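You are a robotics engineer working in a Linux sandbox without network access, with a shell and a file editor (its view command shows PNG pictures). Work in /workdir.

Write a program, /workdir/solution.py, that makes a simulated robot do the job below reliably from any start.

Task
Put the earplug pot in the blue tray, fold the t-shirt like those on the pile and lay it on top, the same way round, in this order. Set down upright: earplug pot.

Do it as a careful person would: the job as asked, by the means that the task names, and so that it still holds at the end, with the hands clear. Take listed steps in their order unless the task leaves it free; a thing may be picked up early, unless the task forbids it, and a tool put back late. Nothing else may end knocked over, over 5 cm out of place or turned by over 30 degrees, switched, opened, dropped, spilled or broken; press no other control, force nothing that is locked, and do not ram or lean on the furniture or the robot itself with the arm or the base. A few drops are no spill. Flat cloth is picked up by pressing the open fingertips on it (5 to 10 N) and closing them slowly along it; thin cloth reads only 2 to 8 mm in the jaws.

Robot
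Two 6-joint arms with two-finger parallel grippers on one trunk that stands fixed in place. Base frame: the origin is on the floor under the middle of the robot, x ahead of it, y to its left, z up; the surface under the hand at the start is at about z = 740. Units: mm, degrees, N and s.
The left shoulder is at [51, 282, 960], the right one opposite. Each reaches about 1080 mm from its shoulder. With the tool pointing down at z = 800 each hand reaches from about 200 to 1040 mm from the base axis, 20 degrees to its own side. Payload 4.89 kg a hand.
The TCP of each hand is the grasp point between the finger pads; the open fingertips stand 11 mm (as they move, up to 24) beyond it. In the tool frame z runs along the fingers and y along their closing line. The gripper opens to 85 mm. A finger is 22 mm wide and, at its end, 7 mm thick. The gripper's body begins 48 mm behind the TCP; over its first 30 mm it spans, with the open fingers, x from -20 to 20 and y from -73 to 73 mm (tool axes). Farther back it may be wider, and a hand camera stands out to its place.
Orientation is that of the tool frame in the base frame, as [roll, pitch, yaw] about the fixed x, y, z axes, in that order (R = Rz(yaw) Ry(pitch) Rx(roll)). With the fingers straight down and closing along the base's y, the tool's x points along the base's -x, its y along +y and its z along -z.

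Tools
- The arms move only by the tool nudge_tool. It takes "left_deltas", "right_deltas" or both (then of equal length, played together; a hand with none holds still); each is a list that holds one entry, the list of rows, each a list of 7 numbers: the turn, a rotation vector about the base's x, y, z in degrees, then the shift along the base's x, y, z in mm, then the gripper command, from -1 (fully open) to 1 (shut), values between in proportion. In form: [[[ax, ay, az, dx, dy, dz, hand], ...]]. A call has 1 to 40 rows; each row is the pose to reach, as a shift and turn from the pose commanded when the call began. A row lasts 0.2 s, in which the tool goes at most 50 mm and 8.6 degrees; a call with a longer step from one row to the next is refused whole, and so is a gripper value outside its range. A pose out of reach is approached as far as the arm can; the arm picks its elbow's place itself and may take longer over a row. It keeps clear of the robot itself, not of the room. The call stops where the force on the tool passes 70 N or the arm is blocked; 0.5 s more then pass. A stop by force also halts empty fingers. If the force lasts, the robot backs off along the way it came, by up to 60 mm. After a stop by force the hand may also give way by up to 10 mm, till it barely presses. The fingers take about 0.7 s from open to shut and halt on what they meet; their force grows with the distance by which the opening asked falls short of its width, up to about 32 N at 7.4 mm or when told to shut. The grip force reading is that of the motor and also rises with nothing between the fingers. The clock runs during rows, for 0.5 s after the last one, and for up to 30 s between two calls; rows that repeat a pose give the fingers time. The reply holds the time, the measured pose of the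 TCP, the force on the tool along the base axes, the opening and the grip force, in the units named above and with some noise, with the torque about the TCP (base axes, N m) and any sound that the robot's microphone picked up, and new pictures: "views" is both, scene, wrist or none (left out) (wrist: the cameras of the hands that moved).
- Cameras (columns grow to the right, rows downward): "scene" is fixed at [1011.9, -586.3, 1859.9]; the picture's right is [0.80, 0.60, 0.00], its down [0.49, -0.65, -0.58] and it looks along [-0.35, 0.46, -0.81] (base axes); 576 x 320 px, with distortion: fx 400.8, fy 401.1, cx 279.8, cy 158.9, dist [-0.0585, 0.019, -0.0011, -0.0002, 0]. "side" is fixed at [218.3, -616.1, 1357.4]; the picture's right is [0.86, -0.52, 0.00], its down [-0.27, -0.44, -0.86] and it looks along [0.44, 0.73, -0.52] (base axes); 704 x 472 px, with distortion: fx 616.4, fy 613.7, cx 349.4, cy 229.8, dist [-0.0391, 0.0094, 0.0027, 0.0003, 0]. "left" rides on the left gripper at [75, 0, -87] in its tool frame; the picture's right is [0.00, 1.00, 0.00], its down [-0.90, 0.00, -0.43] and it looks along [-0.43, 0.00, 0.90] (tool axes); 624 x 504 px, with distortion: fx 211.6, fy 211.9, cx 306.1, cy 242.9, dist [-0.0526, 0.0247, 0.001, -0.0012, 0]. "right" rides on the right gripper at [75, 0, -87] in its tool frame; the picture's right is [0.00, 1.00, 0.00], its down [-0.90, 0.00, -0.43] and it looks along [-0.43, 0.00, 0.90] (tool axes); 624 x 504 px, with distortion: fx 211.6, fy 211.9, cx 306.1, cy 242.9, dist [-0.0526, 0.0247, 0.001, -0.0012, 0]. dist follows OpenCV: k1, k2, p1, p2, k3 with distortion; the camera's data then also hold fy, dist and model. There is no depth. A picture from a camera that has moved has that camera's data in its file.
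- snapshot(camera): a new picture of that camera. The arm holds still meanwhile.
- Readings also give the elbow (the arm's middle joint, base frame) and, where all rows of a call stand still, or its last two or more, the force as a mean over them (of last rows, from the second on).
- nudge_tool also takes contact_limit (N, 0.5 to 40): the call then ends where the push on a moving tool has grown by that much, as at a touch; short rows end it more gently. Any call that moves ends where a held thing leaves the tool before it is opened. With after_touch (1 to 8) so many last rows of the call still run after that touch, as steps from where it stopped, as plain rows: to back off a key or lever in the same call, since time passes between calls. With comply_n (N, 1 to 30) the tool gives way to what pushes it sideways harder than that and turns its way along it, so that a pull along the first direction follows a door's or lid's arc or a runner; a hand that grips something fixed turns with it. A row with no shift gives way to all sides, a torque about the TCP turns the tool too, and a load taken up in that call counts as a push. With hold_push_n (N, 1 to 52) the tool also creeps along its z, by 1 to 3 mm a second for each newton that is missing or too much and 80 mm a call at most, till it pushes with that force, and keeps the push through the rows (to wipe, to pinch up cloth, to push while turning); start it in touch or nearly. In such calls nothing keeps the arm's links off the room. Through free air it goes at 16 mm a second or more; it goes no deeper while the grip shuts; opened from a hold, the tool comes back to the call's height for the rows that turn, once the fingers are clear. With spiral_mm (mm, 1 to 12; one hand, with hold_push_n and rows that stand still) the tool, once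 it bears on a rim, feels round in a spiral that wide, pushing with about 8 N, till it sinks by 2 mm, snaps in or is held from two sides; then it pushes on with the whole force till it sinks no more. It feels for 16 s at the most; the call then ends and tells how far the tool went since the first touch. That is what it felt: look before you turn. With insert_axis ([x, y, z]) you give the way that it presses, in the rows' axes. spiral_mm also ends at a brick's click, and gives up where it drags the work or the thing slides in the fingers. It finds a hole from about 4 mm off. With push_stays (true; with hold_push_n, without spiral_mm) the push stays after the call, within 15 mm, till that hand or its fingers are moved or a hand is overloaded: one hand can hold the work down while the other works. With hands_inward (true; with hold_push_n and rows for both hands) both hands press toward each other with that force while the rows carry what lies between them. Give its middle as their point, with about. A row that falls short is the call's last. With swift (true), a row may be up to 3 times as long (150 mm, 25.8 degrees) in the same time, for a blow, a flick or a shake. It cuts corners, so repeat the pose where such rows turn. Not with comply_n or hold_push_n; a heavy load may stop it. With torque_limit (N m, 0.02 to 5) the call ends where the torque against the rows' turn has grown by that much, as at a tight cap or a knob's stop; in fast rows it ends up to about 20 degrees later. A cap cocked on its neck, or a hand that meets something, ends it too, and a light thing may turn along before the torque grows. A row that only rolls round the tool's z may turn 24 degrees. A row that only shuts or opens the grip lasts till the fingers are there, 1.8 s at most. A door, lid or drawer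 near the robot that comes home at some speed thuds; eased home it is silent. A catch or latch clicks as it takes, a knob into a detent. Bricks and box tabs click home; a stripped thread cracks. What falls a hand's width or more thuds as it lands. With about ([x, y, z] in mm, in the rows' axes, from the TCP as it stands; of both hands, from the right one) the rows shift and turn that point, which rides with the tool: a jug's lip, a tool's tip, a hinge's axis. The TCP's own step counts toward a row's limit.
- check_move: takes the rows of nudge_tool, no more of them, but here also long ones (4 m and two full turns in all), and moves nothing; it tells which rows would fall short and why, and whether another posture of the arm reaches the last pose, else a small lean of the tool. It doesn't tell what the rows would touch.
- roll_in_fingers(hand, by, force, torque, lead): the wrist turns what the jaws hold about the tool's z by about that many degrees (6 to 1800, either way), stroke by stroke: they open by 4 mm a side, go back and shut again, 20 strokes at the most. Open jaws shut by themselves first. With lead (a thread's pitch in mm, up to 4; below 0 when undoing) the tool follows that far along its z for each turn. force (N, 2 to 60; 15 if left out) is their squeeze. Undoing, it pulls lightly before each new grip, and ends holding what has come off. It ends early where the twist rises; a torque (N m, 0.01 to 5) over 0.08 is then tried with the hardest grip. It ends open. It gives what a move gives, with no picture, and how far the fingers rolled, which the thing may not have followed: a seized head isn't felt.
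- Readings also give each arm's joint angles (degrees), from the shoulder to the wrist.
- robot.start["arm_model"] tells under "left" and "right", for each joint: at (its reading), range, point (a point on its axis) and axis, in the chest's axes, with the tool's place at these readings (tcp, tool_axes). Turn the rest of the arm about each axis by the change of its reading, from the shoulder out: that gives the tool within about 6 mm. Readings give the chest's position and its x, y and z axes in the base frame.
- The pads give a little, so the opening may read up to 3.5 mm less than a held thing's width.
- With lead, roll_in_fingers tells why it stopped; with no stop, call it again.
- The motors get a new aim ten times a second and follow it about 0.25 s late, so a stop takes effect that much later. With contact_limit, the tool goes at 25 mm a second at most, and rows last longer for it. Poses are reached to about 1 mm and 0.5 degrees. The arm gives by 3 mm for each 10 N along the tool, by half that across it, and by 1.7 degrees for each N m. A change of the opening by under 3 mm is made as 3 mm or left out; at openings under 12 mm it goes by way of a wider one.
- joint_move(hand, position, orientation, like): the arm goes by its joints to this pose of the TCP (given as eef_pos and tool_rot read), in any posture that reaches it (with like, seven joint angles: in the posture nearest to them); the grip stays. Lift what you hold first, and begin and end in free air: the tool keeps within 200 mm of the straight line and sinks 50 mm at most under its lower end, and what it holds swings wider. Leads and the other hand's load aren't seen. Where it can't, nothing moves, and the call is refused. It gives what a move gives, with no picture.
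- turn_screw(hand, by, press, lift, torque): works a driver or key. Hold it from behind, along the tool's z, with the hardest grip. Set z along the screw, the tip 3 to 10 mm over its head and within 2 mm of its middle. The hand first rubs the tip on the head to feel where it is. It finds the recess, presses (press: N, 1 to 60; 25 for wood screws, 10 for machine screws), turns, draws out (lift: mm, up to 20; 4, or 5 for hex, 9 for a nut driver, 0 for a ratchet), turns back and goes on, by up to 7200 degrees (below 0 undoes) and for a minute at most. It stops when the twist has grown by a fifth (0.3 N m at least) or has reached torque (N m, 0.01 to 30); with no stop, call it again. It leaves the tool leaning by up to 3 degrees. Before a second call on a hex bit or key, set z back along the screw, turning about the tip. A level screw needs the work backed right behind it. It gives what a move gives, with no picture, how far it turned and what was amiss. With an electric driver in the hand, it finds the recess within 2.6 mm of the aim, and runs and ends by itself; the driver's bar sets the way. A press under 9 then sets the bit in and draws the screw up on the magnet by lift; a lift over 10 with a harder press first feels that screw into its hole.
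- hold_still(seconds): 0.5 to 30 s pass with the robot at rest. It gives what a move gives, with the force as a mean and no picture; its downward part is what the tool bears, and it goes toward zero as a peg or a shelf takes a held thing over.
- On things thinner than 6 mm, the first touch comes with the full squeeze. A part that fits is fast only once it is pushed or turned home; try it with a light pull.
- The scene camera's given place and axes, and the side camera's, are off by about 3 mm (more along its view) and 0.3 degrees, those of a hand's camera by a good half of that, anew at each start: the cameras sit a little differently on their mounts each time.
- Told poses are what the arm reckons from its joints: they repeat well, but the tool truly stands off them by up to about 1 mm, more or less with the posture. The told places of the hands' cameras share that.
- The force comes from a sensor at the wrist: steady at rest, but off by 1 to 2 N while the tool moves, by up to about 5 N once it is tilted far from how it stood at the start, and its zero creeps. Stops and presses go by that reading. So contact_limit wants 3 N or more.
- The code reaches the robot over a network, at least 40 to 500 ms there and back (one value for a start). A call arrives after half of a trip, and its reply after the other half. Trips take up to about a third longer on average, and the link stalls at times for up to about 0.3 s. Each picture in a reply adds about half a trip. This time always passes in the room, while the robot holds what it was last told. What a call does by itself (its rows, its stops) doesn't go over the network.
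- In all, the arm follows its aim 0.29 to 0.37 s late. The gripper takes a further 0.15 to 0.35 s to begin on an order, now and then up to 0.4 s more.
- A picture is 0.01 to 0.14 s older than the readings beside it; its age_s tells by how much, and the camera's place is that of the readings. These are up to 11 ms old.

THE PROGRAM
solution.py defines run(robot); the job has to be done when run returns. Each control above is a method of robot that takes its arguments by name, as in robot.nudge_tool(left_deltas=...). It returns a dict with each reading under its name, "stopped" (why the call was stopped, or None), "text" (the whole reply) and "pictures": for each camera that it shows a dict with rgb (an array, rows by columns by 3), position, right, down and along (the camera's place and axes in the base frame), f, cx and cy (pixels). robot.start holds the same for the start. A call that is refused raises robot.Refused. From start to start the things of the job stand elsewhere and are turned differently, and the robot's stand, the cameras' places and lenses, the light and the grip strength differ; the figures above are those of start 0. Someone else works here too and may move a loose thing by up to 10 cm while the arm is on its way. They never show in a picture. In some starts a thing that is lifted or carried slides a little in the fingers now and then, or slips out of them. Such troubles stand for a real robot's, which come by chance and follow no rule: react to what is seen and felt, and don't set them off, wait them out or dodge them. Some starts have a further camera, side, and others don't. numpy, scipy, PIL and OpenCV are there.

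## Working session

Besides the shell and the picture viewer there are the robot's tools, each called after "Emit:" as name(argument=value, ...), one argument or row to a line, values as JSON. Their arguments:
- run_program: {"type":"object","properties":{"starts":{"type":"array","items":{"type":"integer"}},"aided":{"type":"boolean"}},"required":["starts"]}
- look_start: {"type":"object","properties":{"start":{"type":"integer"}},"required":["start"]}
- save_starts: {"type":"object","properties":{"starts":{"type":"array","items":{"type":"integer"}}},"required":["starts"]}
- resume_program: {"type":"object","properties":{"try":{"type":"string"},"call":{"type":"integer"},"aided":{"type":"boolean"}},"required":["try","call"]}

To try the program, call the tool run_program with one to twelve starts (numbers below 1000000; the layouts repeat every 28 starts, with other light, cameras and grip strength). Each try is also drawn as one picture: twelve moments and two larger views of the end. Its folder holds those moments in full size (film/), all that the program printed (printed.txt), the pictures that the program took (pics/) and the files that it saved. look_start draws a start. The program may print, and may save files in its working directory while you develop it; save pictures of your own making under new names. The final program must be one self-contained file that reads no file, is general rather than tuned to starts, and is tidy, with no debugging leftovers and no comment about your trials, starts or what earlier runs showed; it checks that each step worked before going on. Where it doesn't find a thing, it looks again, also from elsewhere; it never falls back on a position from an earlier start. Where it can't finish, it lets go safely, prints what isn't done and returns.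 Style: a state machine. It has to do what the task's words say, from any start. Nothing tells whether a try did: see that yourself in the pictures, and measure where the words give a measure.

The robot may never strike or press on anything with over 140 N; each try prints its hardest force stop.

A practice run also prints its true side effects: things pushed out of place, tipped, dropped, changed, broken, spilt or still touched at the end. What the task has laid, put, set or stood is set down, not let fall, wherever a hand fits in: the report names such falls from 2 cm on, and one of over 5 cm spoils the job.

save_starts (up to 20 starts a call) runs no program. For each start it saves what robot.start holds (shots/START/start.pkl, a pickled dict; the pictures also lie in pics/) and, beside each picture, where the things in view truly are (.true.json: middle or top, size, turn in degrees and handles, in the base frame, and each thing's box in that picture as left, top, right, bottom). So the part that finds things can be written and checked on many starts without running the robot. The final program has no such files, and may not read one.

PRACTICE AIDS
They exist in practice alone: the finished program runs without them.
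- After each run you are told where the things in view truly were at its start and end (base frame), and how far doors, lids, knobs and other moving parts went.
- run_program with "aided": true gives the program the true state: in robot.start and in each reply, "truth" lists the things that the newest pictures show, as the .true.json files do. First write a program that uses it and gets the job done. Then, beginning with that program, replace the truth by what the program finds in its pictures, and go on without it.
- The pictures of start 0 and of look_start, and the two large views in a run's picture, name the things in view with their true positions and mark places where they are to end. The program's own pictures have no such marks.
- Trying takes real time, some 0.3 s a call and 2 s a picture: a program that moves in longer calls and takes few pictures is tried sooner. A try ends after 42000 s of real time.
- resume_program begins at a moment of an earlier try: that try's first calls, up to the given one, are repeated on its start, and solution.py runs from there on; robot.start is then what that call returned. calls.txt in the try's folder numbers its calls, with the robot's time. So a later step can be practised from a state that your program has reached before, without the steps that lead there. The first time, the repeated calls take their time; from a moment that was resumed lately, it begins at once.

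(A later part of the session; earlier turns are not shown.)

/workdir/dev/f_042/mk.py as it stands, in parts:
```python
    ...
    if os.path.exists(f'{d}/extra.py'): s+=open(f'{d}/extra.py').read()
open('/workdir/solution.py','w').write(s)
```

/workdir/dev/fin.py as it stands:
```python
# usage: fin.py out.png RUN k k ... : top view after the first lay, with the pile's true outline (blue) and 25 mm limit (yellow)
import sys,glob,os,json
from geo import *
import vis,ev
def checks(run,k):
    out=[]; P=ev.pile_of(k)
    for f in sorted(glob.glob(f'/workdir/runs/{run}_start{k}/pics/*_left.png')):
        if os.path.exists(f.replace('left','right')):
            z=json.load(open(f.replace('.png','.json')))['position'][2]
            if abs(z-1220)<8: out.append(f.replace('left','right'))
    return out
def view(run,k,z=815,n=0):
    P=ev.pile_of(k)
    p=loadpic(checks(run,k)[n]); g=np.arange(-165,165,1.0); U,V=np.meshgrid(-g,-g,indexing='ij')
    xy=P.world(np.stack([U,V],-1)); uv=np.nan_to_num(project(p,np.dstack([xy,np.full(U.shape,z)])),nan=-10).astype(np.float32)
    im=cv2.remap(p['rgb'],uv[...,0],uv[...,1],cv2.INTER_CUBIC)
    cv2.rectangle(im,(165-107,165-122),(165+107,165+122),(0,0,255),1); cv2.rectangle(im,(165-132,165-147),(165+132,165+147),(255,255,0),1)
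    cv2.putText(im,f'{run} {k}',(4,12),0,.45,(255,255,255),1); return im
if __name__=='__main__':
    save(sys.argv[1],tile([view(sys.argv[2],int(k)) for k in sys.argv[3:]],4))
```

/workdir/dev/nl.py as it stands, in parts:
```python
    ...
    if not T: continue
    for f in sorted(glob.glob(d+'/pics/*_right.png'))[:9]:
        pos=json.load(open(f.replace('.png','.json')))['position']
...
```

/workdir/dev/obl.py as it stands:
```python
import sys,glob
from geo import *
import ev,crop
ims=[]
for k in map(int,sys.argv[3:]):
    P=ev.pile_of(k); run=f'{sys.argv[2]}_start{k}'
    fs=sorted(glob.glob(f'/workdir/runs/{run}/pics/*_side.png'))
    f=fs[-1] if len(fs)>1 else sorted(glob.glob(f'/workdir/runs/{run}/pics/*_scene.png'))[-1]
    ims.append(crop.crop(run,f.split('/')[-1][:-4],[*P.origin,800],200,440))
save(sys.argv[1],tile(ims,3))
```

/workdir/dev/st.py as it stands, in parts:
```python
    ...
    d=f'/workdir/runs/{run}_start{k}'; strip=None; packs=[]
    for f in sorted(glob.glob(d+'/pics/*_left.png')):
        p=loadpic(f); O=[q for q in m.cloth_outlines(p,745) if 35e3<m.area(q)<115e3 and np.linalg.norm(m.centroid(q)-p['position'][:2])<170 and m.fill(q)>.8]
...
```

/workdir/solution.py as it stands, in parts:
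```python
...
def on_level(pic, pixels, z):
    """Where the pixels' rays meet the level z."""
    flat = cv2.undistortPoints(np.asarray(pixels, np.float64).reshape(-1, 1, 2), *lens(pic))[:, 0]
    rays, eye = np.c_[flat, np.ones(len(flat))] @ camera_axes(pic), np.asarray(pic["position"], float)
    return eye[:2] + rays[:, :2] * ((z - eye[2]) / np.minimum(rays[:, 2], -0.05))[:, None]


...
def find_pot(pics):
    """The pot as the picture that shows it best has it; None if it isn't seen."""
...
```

View /workdir/dev/o.png

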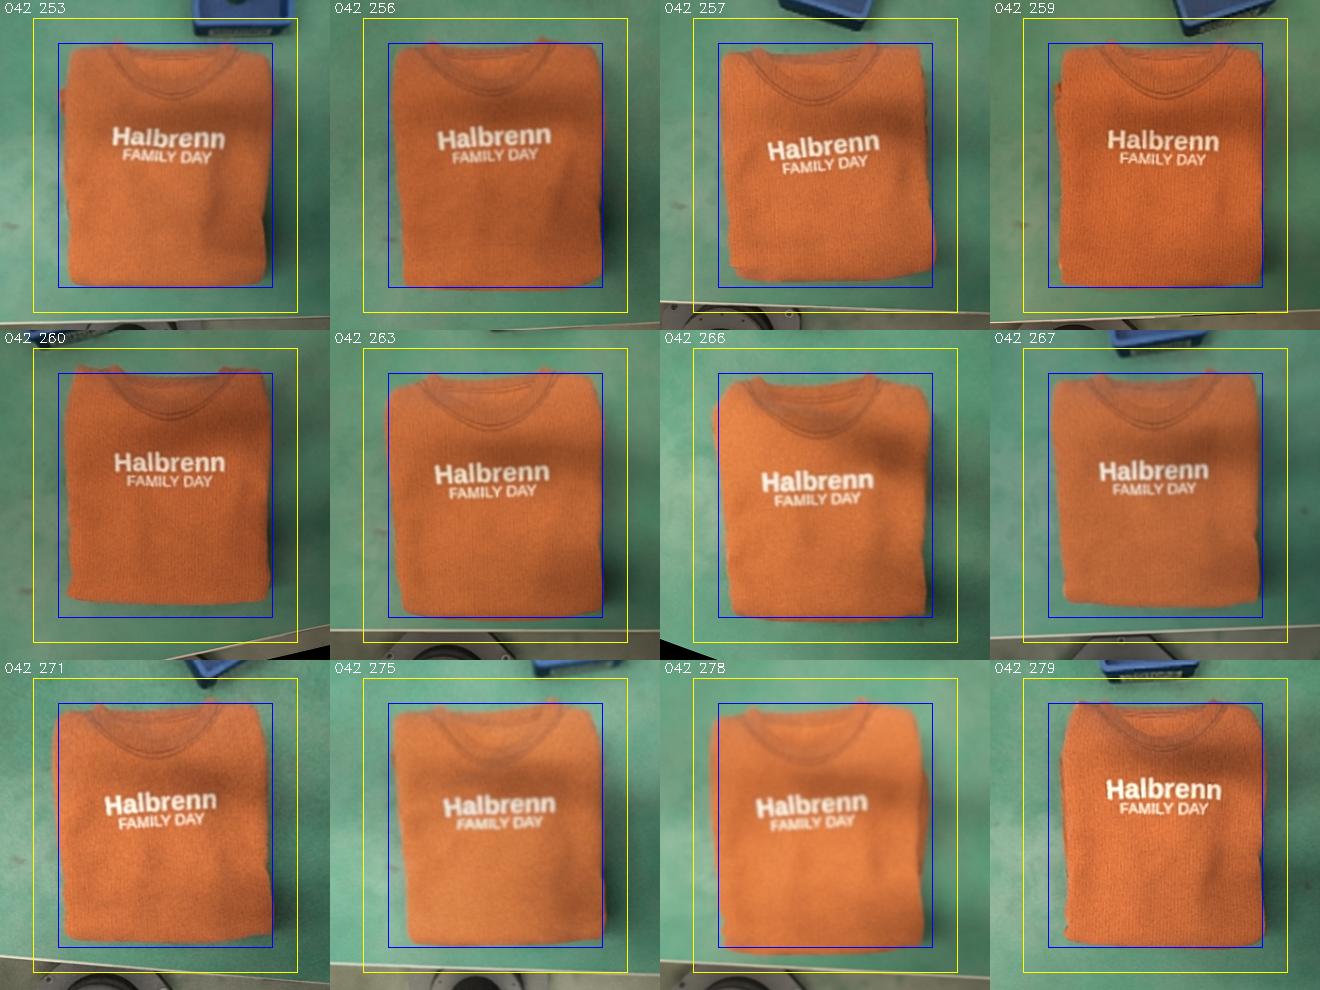

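View /workdir/dev/o2.png

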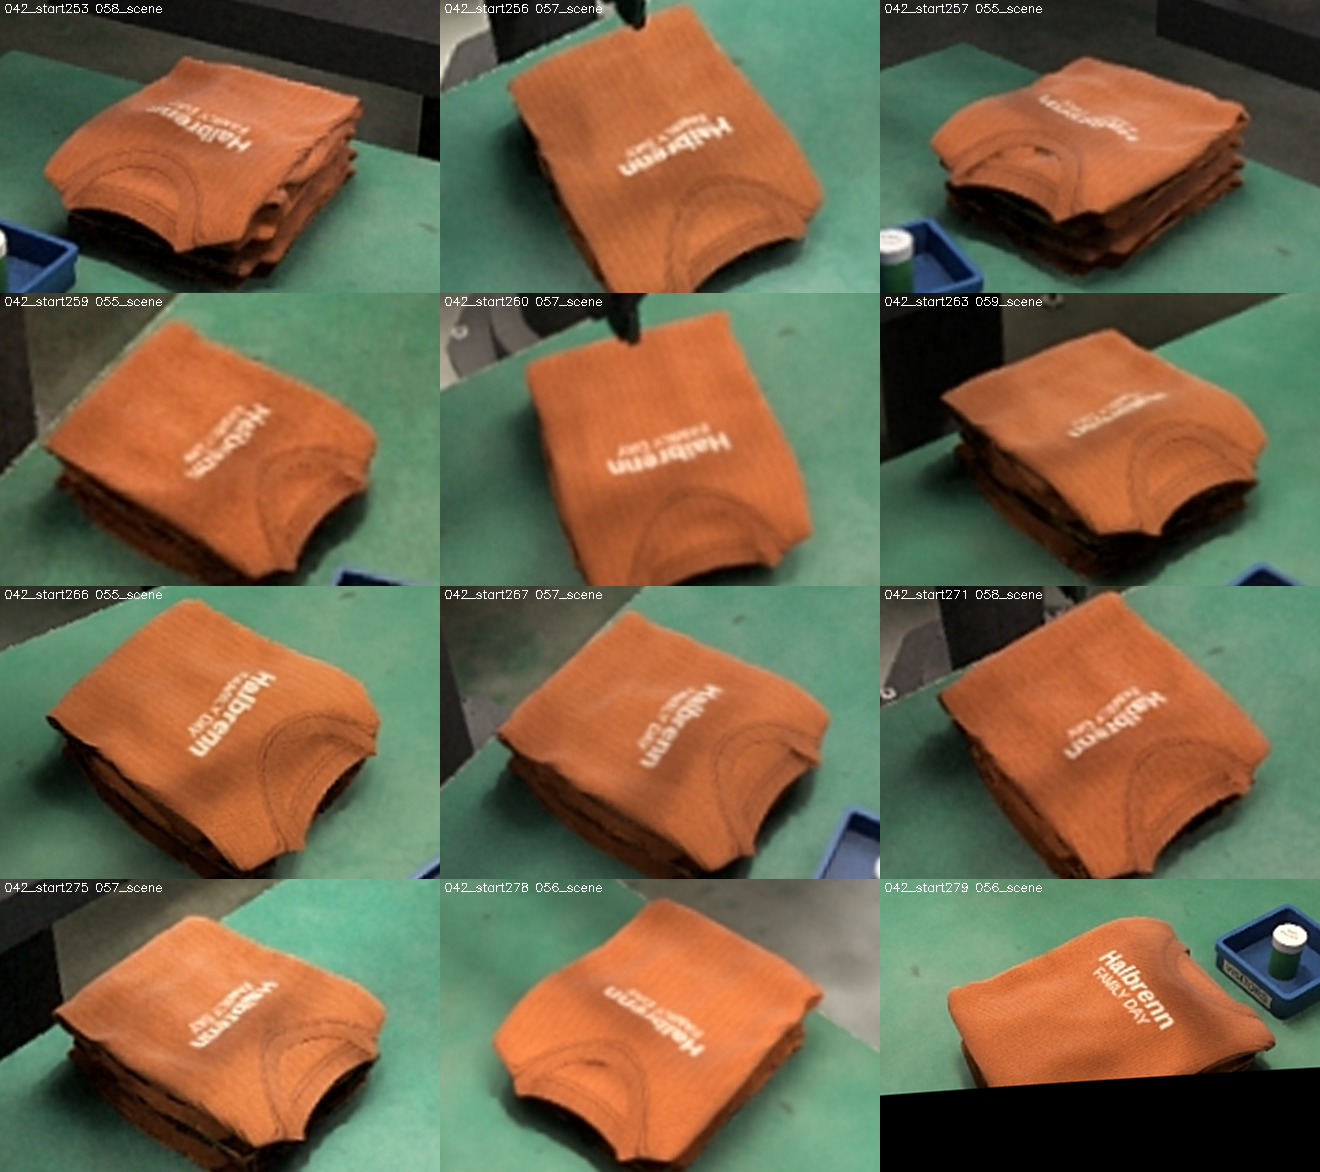

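```bash
cd /workdir; for k in 253 256 257 259 260 263 266 267 271 275 278 279; do echo "== $k"; grep -ciE "left the tool|thud" runs/042_start$k/calls.txt; done; head -20 runs/042_start279/calls.txt | cut -c1-200; ls runs/042_start279 runs/042_start279/film
```

```text
== 253
0
== 256
0
== 257
0
== 259
0
== 260
0
== 263
0
== 266
0
== 267
0
== 271
0
== 275
0
== 278
0
== 279
0
1 2.5 s nudge_tool
2 4.8 s nudge_tool
3 7.9 s nudge_tool
4 9.0 s nudge_tool
5 12.1 s nudge_tool
6 14.0 s nudge_tool
7 16.5 s nudge_tool
8 17.6 s nudge_tool
9 20.4 s nudge_tool
10 23.9 s nudge_tool
11 26.6 s nudge_tool
12 29.8 s nudge_tool
13 33.1 s nudge_tool
14 34.3 s nudge_tool
15 37.8 s nudge_tool
16 42.4 s nudge_tool
17 45.9 s nudge_tool
18 50.2 s nudge_tool
19 53.5 s nudge_tool
20 57.8 s nudge_tool
runs/042_start279:
calls.txt
film
film.png
pics
printed.txt
solution.py

runs/042_start279/film:
00_0s.png
01_8s.png
02_24s.png
03_30s.png
04_46s.png
05_66s.png
06_75s.png
07_102s.png
08_105s.png
09_116s.png
10_142s.png
11_147s.png
```

```bash
cd /workdir/dev; cat > ord.py <<'E'
# ord.py RUN : per try, what the program's own pictures show of the pot before the shirt is first touched, and a montage of the scene then
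import sys,glob,os,json,types,numpy as np,cv2
m=types.ModuleType('m'); exec(open('/workdir/solution.py').read(),m.__dict__)
def load(f):
    d=json.load(open(f[:-4]+'.json')); d['rgb']=cv2.imread(f)[...,::-1].copy()
    for k in ('position','right','down','along'): d[k]=np.array(d[k],float)
    return d
ims=[]
for d in sorted(glob.glob(f'/workdir/runs/{sys.argv[1]}_start*')):
    lefts=sorted(glob.glob(d+'/pics/*_left.png'))
    high=[f for f in lefts if abs(json.load(open(f[:-4]+'.json'))['position'][2]-1259)<8]
    first=high[1]   # survey is the first look from that height, view_shirt the second
    n=int(os.path.basename(first)[:3]); out=[]
    for f in sorted(glob.glob(d+'/pics/*_right.png')):
        k=int(os.path.basename(f)[:3])
        if 2<k<n:
            p=load(f); pot=m.find_pot([p]); out.append(f"{k}:"+('-' if pot is None else f"{pot.xy[0]:.0f},{pot.xy[1]:.0f}/{pot.tilt:.0f}")); last=p
    print(os.path.basename(d),n,*out)
    im=cv2.resize(last['rgb'],(312,252),interpolation=cv2.INTER_AREA); cv2.putText(im,os.path.basename(d),(4,14),0,.5,(255,255,0),1); ims.append(im)
while len(ims)%4: ims.append(np.zeros_like(ims[0]))
cv2.imwrite('o.png',np.vstack([np.hstack(ims[i:i+4]) for i in range(0,len(ims),4)])[...,::-1])
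E
python ord.py 042
```

```text
042_start253 12 3:820,-5/0 4:819,-4/0 8:729,-205/0 11:699,-203/0
042_start256 12 3:804,-100/0 4:803,-100/0 8:852,-240/0 11:821,-234/0
042_start257 12 3:928,-235/0 4:928,-235/0 8:782,-312/0 11:756,-308/0
042_start259 12 3:897,-224/0 4:897,-224/0 8:836,-372/0 11:802,-366/0
042_start260 12 3:740,53/0 4:739,52/0 8:964,-90/0 11:918,-105/0
042_start263 12 3:653,10/0 4:653,10/0 8:880,-209/0 11:821,-202/0
042_start266 12 3:598,-70/0 4:598,-69/0 8:823,-156/0 11:794,-147/0
042_start267 12 3:748,67/0 4:747,66/0 8:878,-157/0 11:854,-159/0
042_start271 12 3:696,26/0 4:696,27/0 8:849,-191/0 11:814,-193/0
042_start275 12 3:717,-16/0 4:718,-16/0 8:751,-143/0 11:717,-132/0
042_start278 12 3:792,-189/0 4:792,-188/0 8:895,-352/0 11:864,-345/0
042_start279 12 3:683,-63/0 4:682,-63/0 8:789,-252/0 11:755,-248/0
```

View /workdir/dev/o.png

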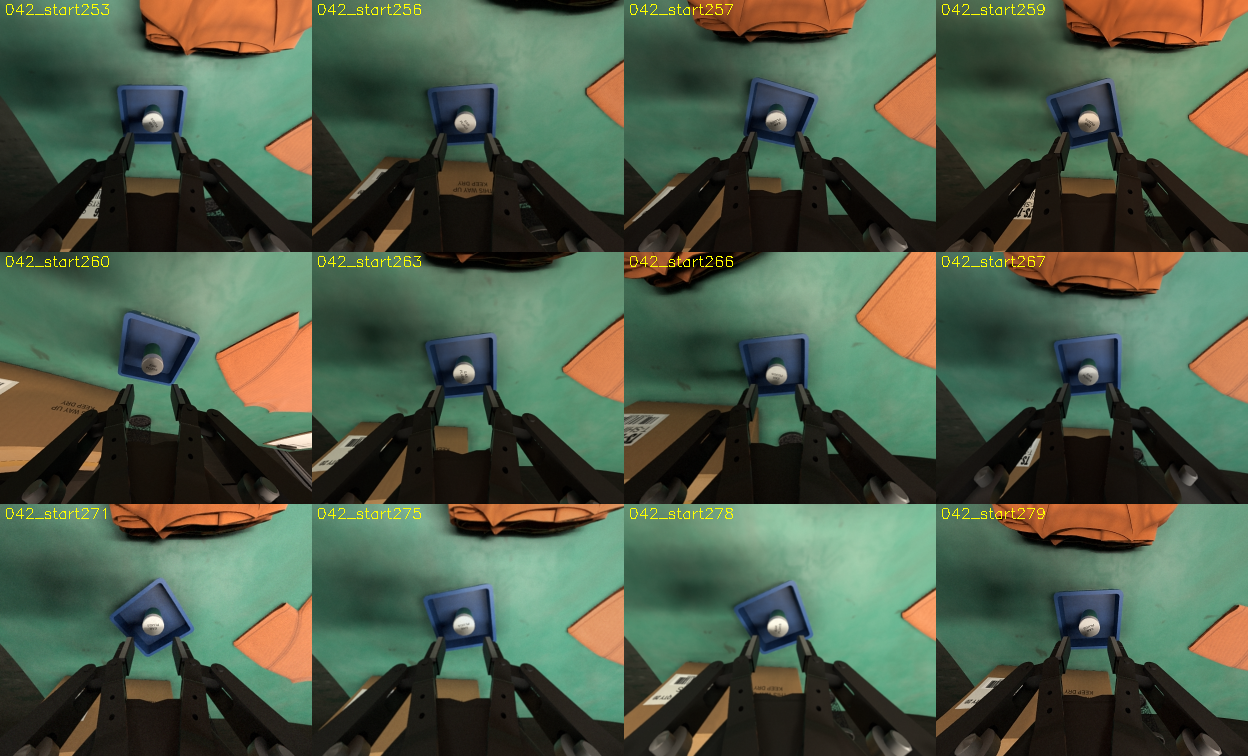

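Emit:
run_program(
  starts=[252,254,255,258,261,262,264,265],
)

```text
start 252: the program ran to its end; ended at 146 s after 45 calls; force stops 0; side effects: none; picture: runs/043_start252/film.png
truly, at the start (base frame, mm): earplug pot middle [800.0, -77.0, 766.0], turned -107.0 degrees; tray top [749.0, -209.0, 744.0], turned -67.0 degrees; small t-shirt middle [587.0, 254.0, 742.0], its own corners (two of the hem, then the upper outer ends) [[340.0, 55.0, 742.0], [316.0, 419.0, 742.0], [695.0, 537.0, 743.0], [732.0, -11.0, 743.0]], the middle of its top edge [810.0, 270.0, 742.0], 100% lying open; blue tray middle [749.0, -209.0, 757.0], turned -67.0 degrees; folded t-shirt middle [497.0, -256.0, 792.0], turned -84.0 degrees; folded t-shirt middle [504.0, -244.0, 771.0], turned -83.0 degrees; folded t-shirt middle [499.0, -253.0, 750.0], turned -85.0 degrees; carton middle [1000.0, -350.0, 810.0], turned -94.0 degrees
truly, at the end (base frame, mm): earplug pot middle [747.0, -206.0, 770.0], turned -117.0 degrees; tray top [749.0, -209.0, 744.0], turned -67.0 degrees; small t-shirt middle [494.0, -256.0, 814.0], its own corners (two of the hem, then the upper outer ends) [[599.0, -198.0, 809.0], [600.0, -298.0, 806.0], [537.0, -213.0, 812.0], [551.0, -301.0, 820.0]], the middle of its top edge [617.0, -236.0, 799.0], 28% lying open; folded t-shirt middle [497.0, -256.0, 792.0], turned -84.0 degrees; folded t-shirt middle [504.0, -244.0, 771.0], turned -83.0 degrees; folded t-shirt middle [499.0, -253.0, 750.0], turned -85.0 degrees; blue tray middle [749.0, -209.0, 757.0], turned -67.0 degrees
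Done.

start 254: the program ran to its end; ended at 150 s after 45 calls; force stops 0; side effects: none; picture: runs/043_start254/film.png
truly, at the start (base frame, mm): earplug pot middle [733.0, -162.0, 766.0], turned -133.0 degrees; tray top [772.0, -320.0, 744.0], turned -98.0 degrees; small t-shirt middle [638.0, 222.0, 742.0], its own corners (two of the hem, then the upper outer ends) [[378.0, 40.0, 742.0], [379.0, 405.0, 742.0], [765.0, 496.0, 743.0], [764.0, -53.0, 743.0]], the middle of its top edge [862.0, 221.0, 742.0], 100% lying open; folded t-shirt middle [511.0, -250.0, 792.0], turned -91.0 degrees; blue tray middle [772.0, -320.0, 757.0], turned -98.0 degrees; folded t-shirt middle [516.0, -244.0, 771.0], turned -90.0 degrees; folded t-shirt middle [510.0, -253.0, 750.0], turned -92.0 degrees
truly, at the end (base frame, mm): earplug pot middle [772.0, -320.0, 770.0], turned -133.0 degrees; tray top [772.0, -320.0, 744.0], turned -98.0 degrees; small t-shirt middle [505.0, -256.0, 815.0], its own corners (two of the hem, then the upper outer ends) [[608.0, -204.0, 811.0], [590.0, -315.0, 807.0], [561.0, -224.0, 808.0], [567.0, -299.0, 826.0]], the middle of its top edge [637.0, -262.0, 795.0], 29% lying open; folded t-shirt middle [511.0, -250.0, 792.0], turned -91.0 degrees; folded t-shirt middle [516.0, -244.0, 771.0], turned -90.0 degrees; folded t-shirt middle [510.0, -253.0, 750.0], turned -92.0 degrees; blue tray middle [772.0, -320.0, 757.0], turned -98.0 degrees
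Done.

start 255: the program ran to its end; ended at 166 s after 46 calls; force stops 0; side effects: none; picture: runs/043_start255/film.png
truly, at the start (base frame, mm): earplug pot middle [638.0, -101.0, 766.0], turned 96.0 degrees; tray top [863.0, -170.0, 744.0], turned -84.0 degrees; small t-shirt middle [686.0, 234.0, 742.0], its own corners (two of the hem, then the upper outer ends) [[418.0, 65.0, 742.0], [435.0, 429.0, 742.0], [826.0, 503.0, 743.0], [800.0, -46.0, 742.0]], the middle of its top edge [910.0, 224.0, 742.0], 100% lying open; folded t-shirt middle [521.0, -281.0, 792.0], turned -85.0 degrees; folded t-shirt middle [528.0, -271.0, 771.0], turned -84.0 degrees; folded t-shirt middle [524.0, -280.0, 750.0], turned -87.0 degrees; blue tray middle [863.0, -170.0, 757.0], turned -84.0 degrees
truly, at the end (base frame, mm): earplug pot middle [863.0, -170.0, 770.0], turned 76.0 degrees; tray top [863.0, -170.0, 744.0], turned -84.0 degrees; small t-shirt middle [513.0, -284.0, 815.0], its own corners (two of the hem, then the upper outer ends) [[595.0, -244.0, 823.0], [620.0, -316.0, 810.0], [558.0, -260.0, 812.0], [568.0, -305.0, 824.0]], the middle of its top edge [642.0, -265.0, 799.0], 28% lying open; folded t-shirt middle [521.0, -281.0, 792.0], turned -85.0 degrees; folded t-shirt middle [528.0, -271.0, 771.0], turned -84.0 degrees; folded t-shirt middle [524.0, -280.0, 750.0], turned -87.0 degrees
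Done.

start 258: the program ran to its end; ended at 151 s after 45 calls; force stops 0; side effects: none; picture: runs/043_start258/film.png
truly, at the start (base frame, mm): earplug pot middle [853.0, -108.0, 766.0], turned -40.0 degrees; tray top [770.0, -310.0, 744.0], turned -114.0 degrees; small t-shirt middle [709.0, 213.0, 742.0], its own corners (two of the hem, then the upper outer ends) [[448.0, 32.0, 742.0], [451.0, 397.0, 742.0], [838.0, 486.0, 743.0], [834.0, -62.0, 743.0]], the middle of its top edge [933.0, 211.0, 742.0], 100% lying open; folded t-shirt middle [528.0, -282.0, 792.0], turned -85.0 degrees; folded t-shirt middle [535.0, -271.0, 771.0], turned -83.0 degrees; folded t-shirt middle [530.0, -280.0, 750.0], turned -86.0 degrees; blue tray middle [770.0, -310.0, 757.0], turned -114.0 degrees
truly, at the end (base frame, mm): earplug pot middle [770.0, -313.0, 770.0], turned -41.0 degrees; tray top [770.0, -310.0, 744.0], turned -114.0 degrees; small t-shirt middle [511.0, -287.0, 815.0], its own corners (two of the hem, then the upper outer ends) [[610.0, -243.0, 812.0], [613.0, -319.0, 807.0], [542.0, -232.0, 812.0], [566.0, -334.0, 828.0]], the middle of its top edge [640.0, -270.0, 804.0], 27% lying open; folded t-shirt middle [528.0, -282.0, 792.0], turned -85.0 degrees; folded t-shirt middle [535.0, -271.0, 771.0], turned -83.0 degrees; folded t-shirt middle [530.0, -280.0, 750.0], turned -86.0 degrees; blue tray middle [770.0, -310.0, 757.0], turned -114.0 degrees
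Done.

start 261: the program ran to its end; ended at 164 s after 46 calls; force stops 0; side effects: none; picture: runs/043_start261/film.png
truly, at the start (base frame, mm): earplug pot middle [789.0, -69.0, 766.0], turned 152.0 degrees; tray top [771.0, -194.0, 744.0], turned -96.0 degrees; small t-shirt middle [595.0, 275.0, 742.0], its own corners (two of the hem, then the upper outer ends) [[325.0, 109.0, 742.0], [347.0, 473.0, 742.0], [738.0, 542.0, 743.0], [705.0, -6.0, 743.0]], the middle of its top edge [819.0, 262.0, 742.0], 100% lying open; folded t-shirt middle [501.0, -198.0, 792.0], turned -97.0 degrees; folded t-shirt middle [505.0, -198.0, 771.0], turned -96.0 degrees; blue tray middle [771.0, -194.0, 757.0], turned -96.0 degrees; folded t-shirt middle [499.0, -205.0, 750.0], turned -98.0 degrees; carton middle [1000.0, -350.0, 810.0], turned -94.0 degrees
truly, at the end (base frame, mm): earplug pot middle [772.0, -196.0, 770.0], turned 151.0 degrees; tray top [771.0, -194.0, 744.0], turned -96.0 degrees; small t-shirt middle [492.0, -197.0, 814.0], its own corners (two of the hem, then the upper outer ends) [[595.0, -174.0, 812.0], [581.0, -247.0, 820.0], [537.0, -171.0, 810.0], [546.0, -242.0, 829.0]], the middle of its top edge [623.0, -207.0, 799.0], 28% lying open; folded t-shirt middle [501.0, -198.0, 792.0], turned -97.0 degrees; folded t-shirt middle [505.0, -198.0, 771.0], turned -96.0 degrees; folded t-shirt middle [499.0, -205.0, 750.0], turned -98.0 degrees; blue tray middle [771.0, -194.0, 757.0], turned -96.0 degrees
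Done.

start 262: the program ran to its end; ended at 157 s after 44 calls; force stops 0; side effects: none; picture: runs/043_start262/film.png
truly, at the start (base frame, mm): earplug pot middle [686.0, -187.0, 766.0], turned -9.0 degrees; tray top [916.0, -151.0, 744.0], turned 82.0 degrees; small t-shirt middle [685.0, 170.0, 742.0], its own corners (two of the hem, then the upper outer ends) [[437.0, -28.0, 742.0], [414.0, 336.0, 742.0], [794.0, 452.0, 743.0], [829.0, -96.0, 743.0]], the middle of its top edge [909.0, 184.0, 742.0], 100% lying open; folded t-shirt middle [585.0, -369.0, 792.0], turned -104.0 degrees; folded t-shirt middle [590.0, -372.0, 771.0], turned -103.0 degrees; folded t-shirt middle [583.0, -375.0, 750.0], turned -106.0 degrees; blue tray middle [916.0, -151.0, 757.0], turned 82.0 degrees
truly, at the end (base frame, mm): earplug pot middle [921.0, -153.0, 770.0], turned -16.0 degrees; tray top [916.0, -151.0, 744.0], turned 82.0 degrees; small t-shirt middle [586.0, -369.0, 815.0], its own corners (two of the hem, then the upper outer ends) [[704.0, -360.0, 812.0], [679.0, -453.0, 810.0], [638.0, -346.0, 817.0], [611.0, -431.0, 823.0]], the middle of its top edge [702.0, -402.0, 803.0], 27% lying open; folded t-shirt middle [585.0, -369.0, 792.0], turned -104.0 degrees; folded t-shirt middle [590.0, -372.0, 771.0], turned -103.0 degrees; folded t-shirt middle [583.0, -375.0, 750.0], turned -106.0 degrees
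Done.

start 264: the program ran to its end; ended at 166 s after 46 calls; force stops 0; side effects: none; picture: runs/043_start264/film.png
truly, at the start (base frame, mm): earplug pot middle [740.0, -71.0, 766.0], turned -66.0 degrees; tray top [849.0, -263.0, 744.0], turned -64.0 degrees; small t-shirt middle [683.0, 259.0, 742.0], its own corners (two of the hem, then the upper outer ends) [[410.0, 98.0, 742.0], [439.0, 462.0, 742.0], [832.0, 522.0, 743.0], [787.0, -25.0, 742.0]], the middle of its top edge [906.0, 241.0, 742.0], 100% lying open; folded t-shirt middle [574.0, -233.0, 792.0], turned -97.0 degrees; folded t-shirt middle [579.0, -233.0, 771.0], turned -96.0 degrees; folded t-shirt middle [573.0, -240.0, 750.0], turned -99.0 degrees; blue tray middle [849.0, -263.0, 757.0], turned -64.0 degrees
truly, at the end (base frame, mm): earplug pot middle [849.0, -261.0, 770.0], turned -66.0 degrees; tray top [849.0, -263.0, 744.0], turned -64.0 degrees; small t-shirt middle [571.0, -231.0, 815.0], its own corners (two of the hem, then the upper outer ends) [[686.0, -197.0, 807.0], [668.0, -284.0, 809.0], [617.0, -185.0, 819.0], [597.0, -287.0, 826.0]], the middle of its top edge [690.0, -238.0, 803.0], 27% lying open; folded t-shirt middle [574.0, -233.0, 792.0], turned -97.0 degrees; folded t-shirt middle [579.0, -233.0, 771.0], turned -96.0 degrees; folded t-shirt middle [573.0, -240.0, 750.0], turned -99.0 degrees; blue tray middle [849.0, -263.0, 757.0], turned -64.0 degrees
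Done.

start 265: the program ran to its end; ended at 160 s after 44 calls; force stops 0; side effects: none; picture: runs/043_start265/film.png
truly, at the start (base frame, mm): earplug pot middle [827.0, -234.0, 766.0], turned 160.0 degrees; tray top [824.0, -370.0, 744.0], turned -78.0 degrees; small t-shirt middle [689.0, 161.0, 742.0], its own corners (two of the hem, then the upper outer ends) [[430.0, -23.0, 742.0], [428.0, 342.0, 742.0], [815.0, 436.0, 743.0], [817.0, -113.0, 742.0]], the middle of its top edge [913.0, 162.0, 742.0], 100% lying open; folded t-shirt middle [588.0, -362.0, 792.0], turned -92.0 degrees; folded t-shirt middle [593.0, -358.0, 771.0], turned -91.0 degrees; folded t-shirt middle [587.0, -366.0, 750.0], turned -93.0 degrees; blue tray middle [824.0, -370.0, 757.0], turned -78.0 degrees
truly, at the end (base frame, mm): earplug pot middle [825.0, -370.0, 770.0], turned -180.0 degrees; tray top [824.0, -370.0, 744.0], turned -78.0 degrees; small t-shirt middle [588.0, -364.0, 814.0], its own corners (two of the hem, then the upper outer ends) [[682.0, -333.0, 823.0], [687.0, -420.0, 809.0], [648.0, -337.0, 818.0], [648.0, -409.0, 820.0]], the middle of its top edge [710.0, -355.0, 798.0], 28% lying open; folded t-shirt middle [588.0, -362.0, 792.0], turned -92.0 degrees; folded t-shirt middle [593.0, -358.0, 771.0], turned -91.0 degrees; folded t-shirt middle [587.0, -366.0, 750.0], turned -93.0 degrees; blue tray middle [824.0, -370.0, 757.0], turned -78.0 degrees
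Done.
```

```bash
cd /workdir/dev; python ex.py 043; python ord.py 043; cp o.png m1.png; python fin.py o.png 043 252 254 255 258 261 262 264 265; python obl.py o2.png 043 252 254 255 258 261 262 264 265
```

```text
043   252   238   191   244  -120  -122  -121  -124   123    11    11    -1   113  -103   497  -256     6
043   254   249   196   257  -119  -125  -126  -127   124    22    -1    -3    99  -115   511  -250    -1
043   255   243   199   253  -122  -124  -120  -124   127    16     4     3   102  -108   521  -281     5
043   258   247   196   254  -131  -132  -131  -133   120     3     3     0    99  -107   528  -282     5
043   261   245   200   255  -124  -128  -124  -128   123    12     5     2   107  -104   501  -198    -7
043   262   236   200   243  -111  -114  -113  -114   128    16     2    -2   104  -107   585  -369   -14
043   264   241   201   245  -115  -118  -115  -118   124    12     5     1   107  -105   574  -233    -7
043   265   243   194   251  -114  -119  -115  -119   124    18     7     2   108  -106   589  -362    -2
        k     L     W   Lptp  backL backM backR umin umax  prU   prV  prYaw vmax  vmin  px py pyaw
mean   259   243   197   250  -119  -123  -121  -124   124    14     4     0   105  -107   538  -279    -2
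sd     4.5   4.2   3.2   5.0   6.0   5.5   6.0   5.8   2.3   5.1   3.4   2.1   4.3   3.4  35.8  56.0   6.7
043_start252 12 3:797,-76/0 4:798,-77/0 8:780,-211/0 11:747,-205/0
043_start254 12 3:731,-161/0 4:731,-161/0 8:803,-323/0 11:773,-319/0
043_start255 12 3:638,-102/0 4:638,-102/0 8:894,-170/0 11:865,-170/0
043_start258 12 3:852,-111/0 4:851,-110/0 8:801,-318/0 11:770,-314/0
043_start261 14 3:834,-103/0 4:855,-116/0 5:856,-116/0 6:855,-115/0 10:799,-195/0 13:772,-195/0
043_start262 12 3:686,-188/0 4:686,-189/0 8:963,-142/0 11:923,-154/0
043_start264 12 3:738,-71/0 4:738,-70/0 8:882,-261/0 11:851,-261/0
043_start265 12 3:827,-236/0 4:827,-236/0 8:854,-373/0 11:828,-371/0
```

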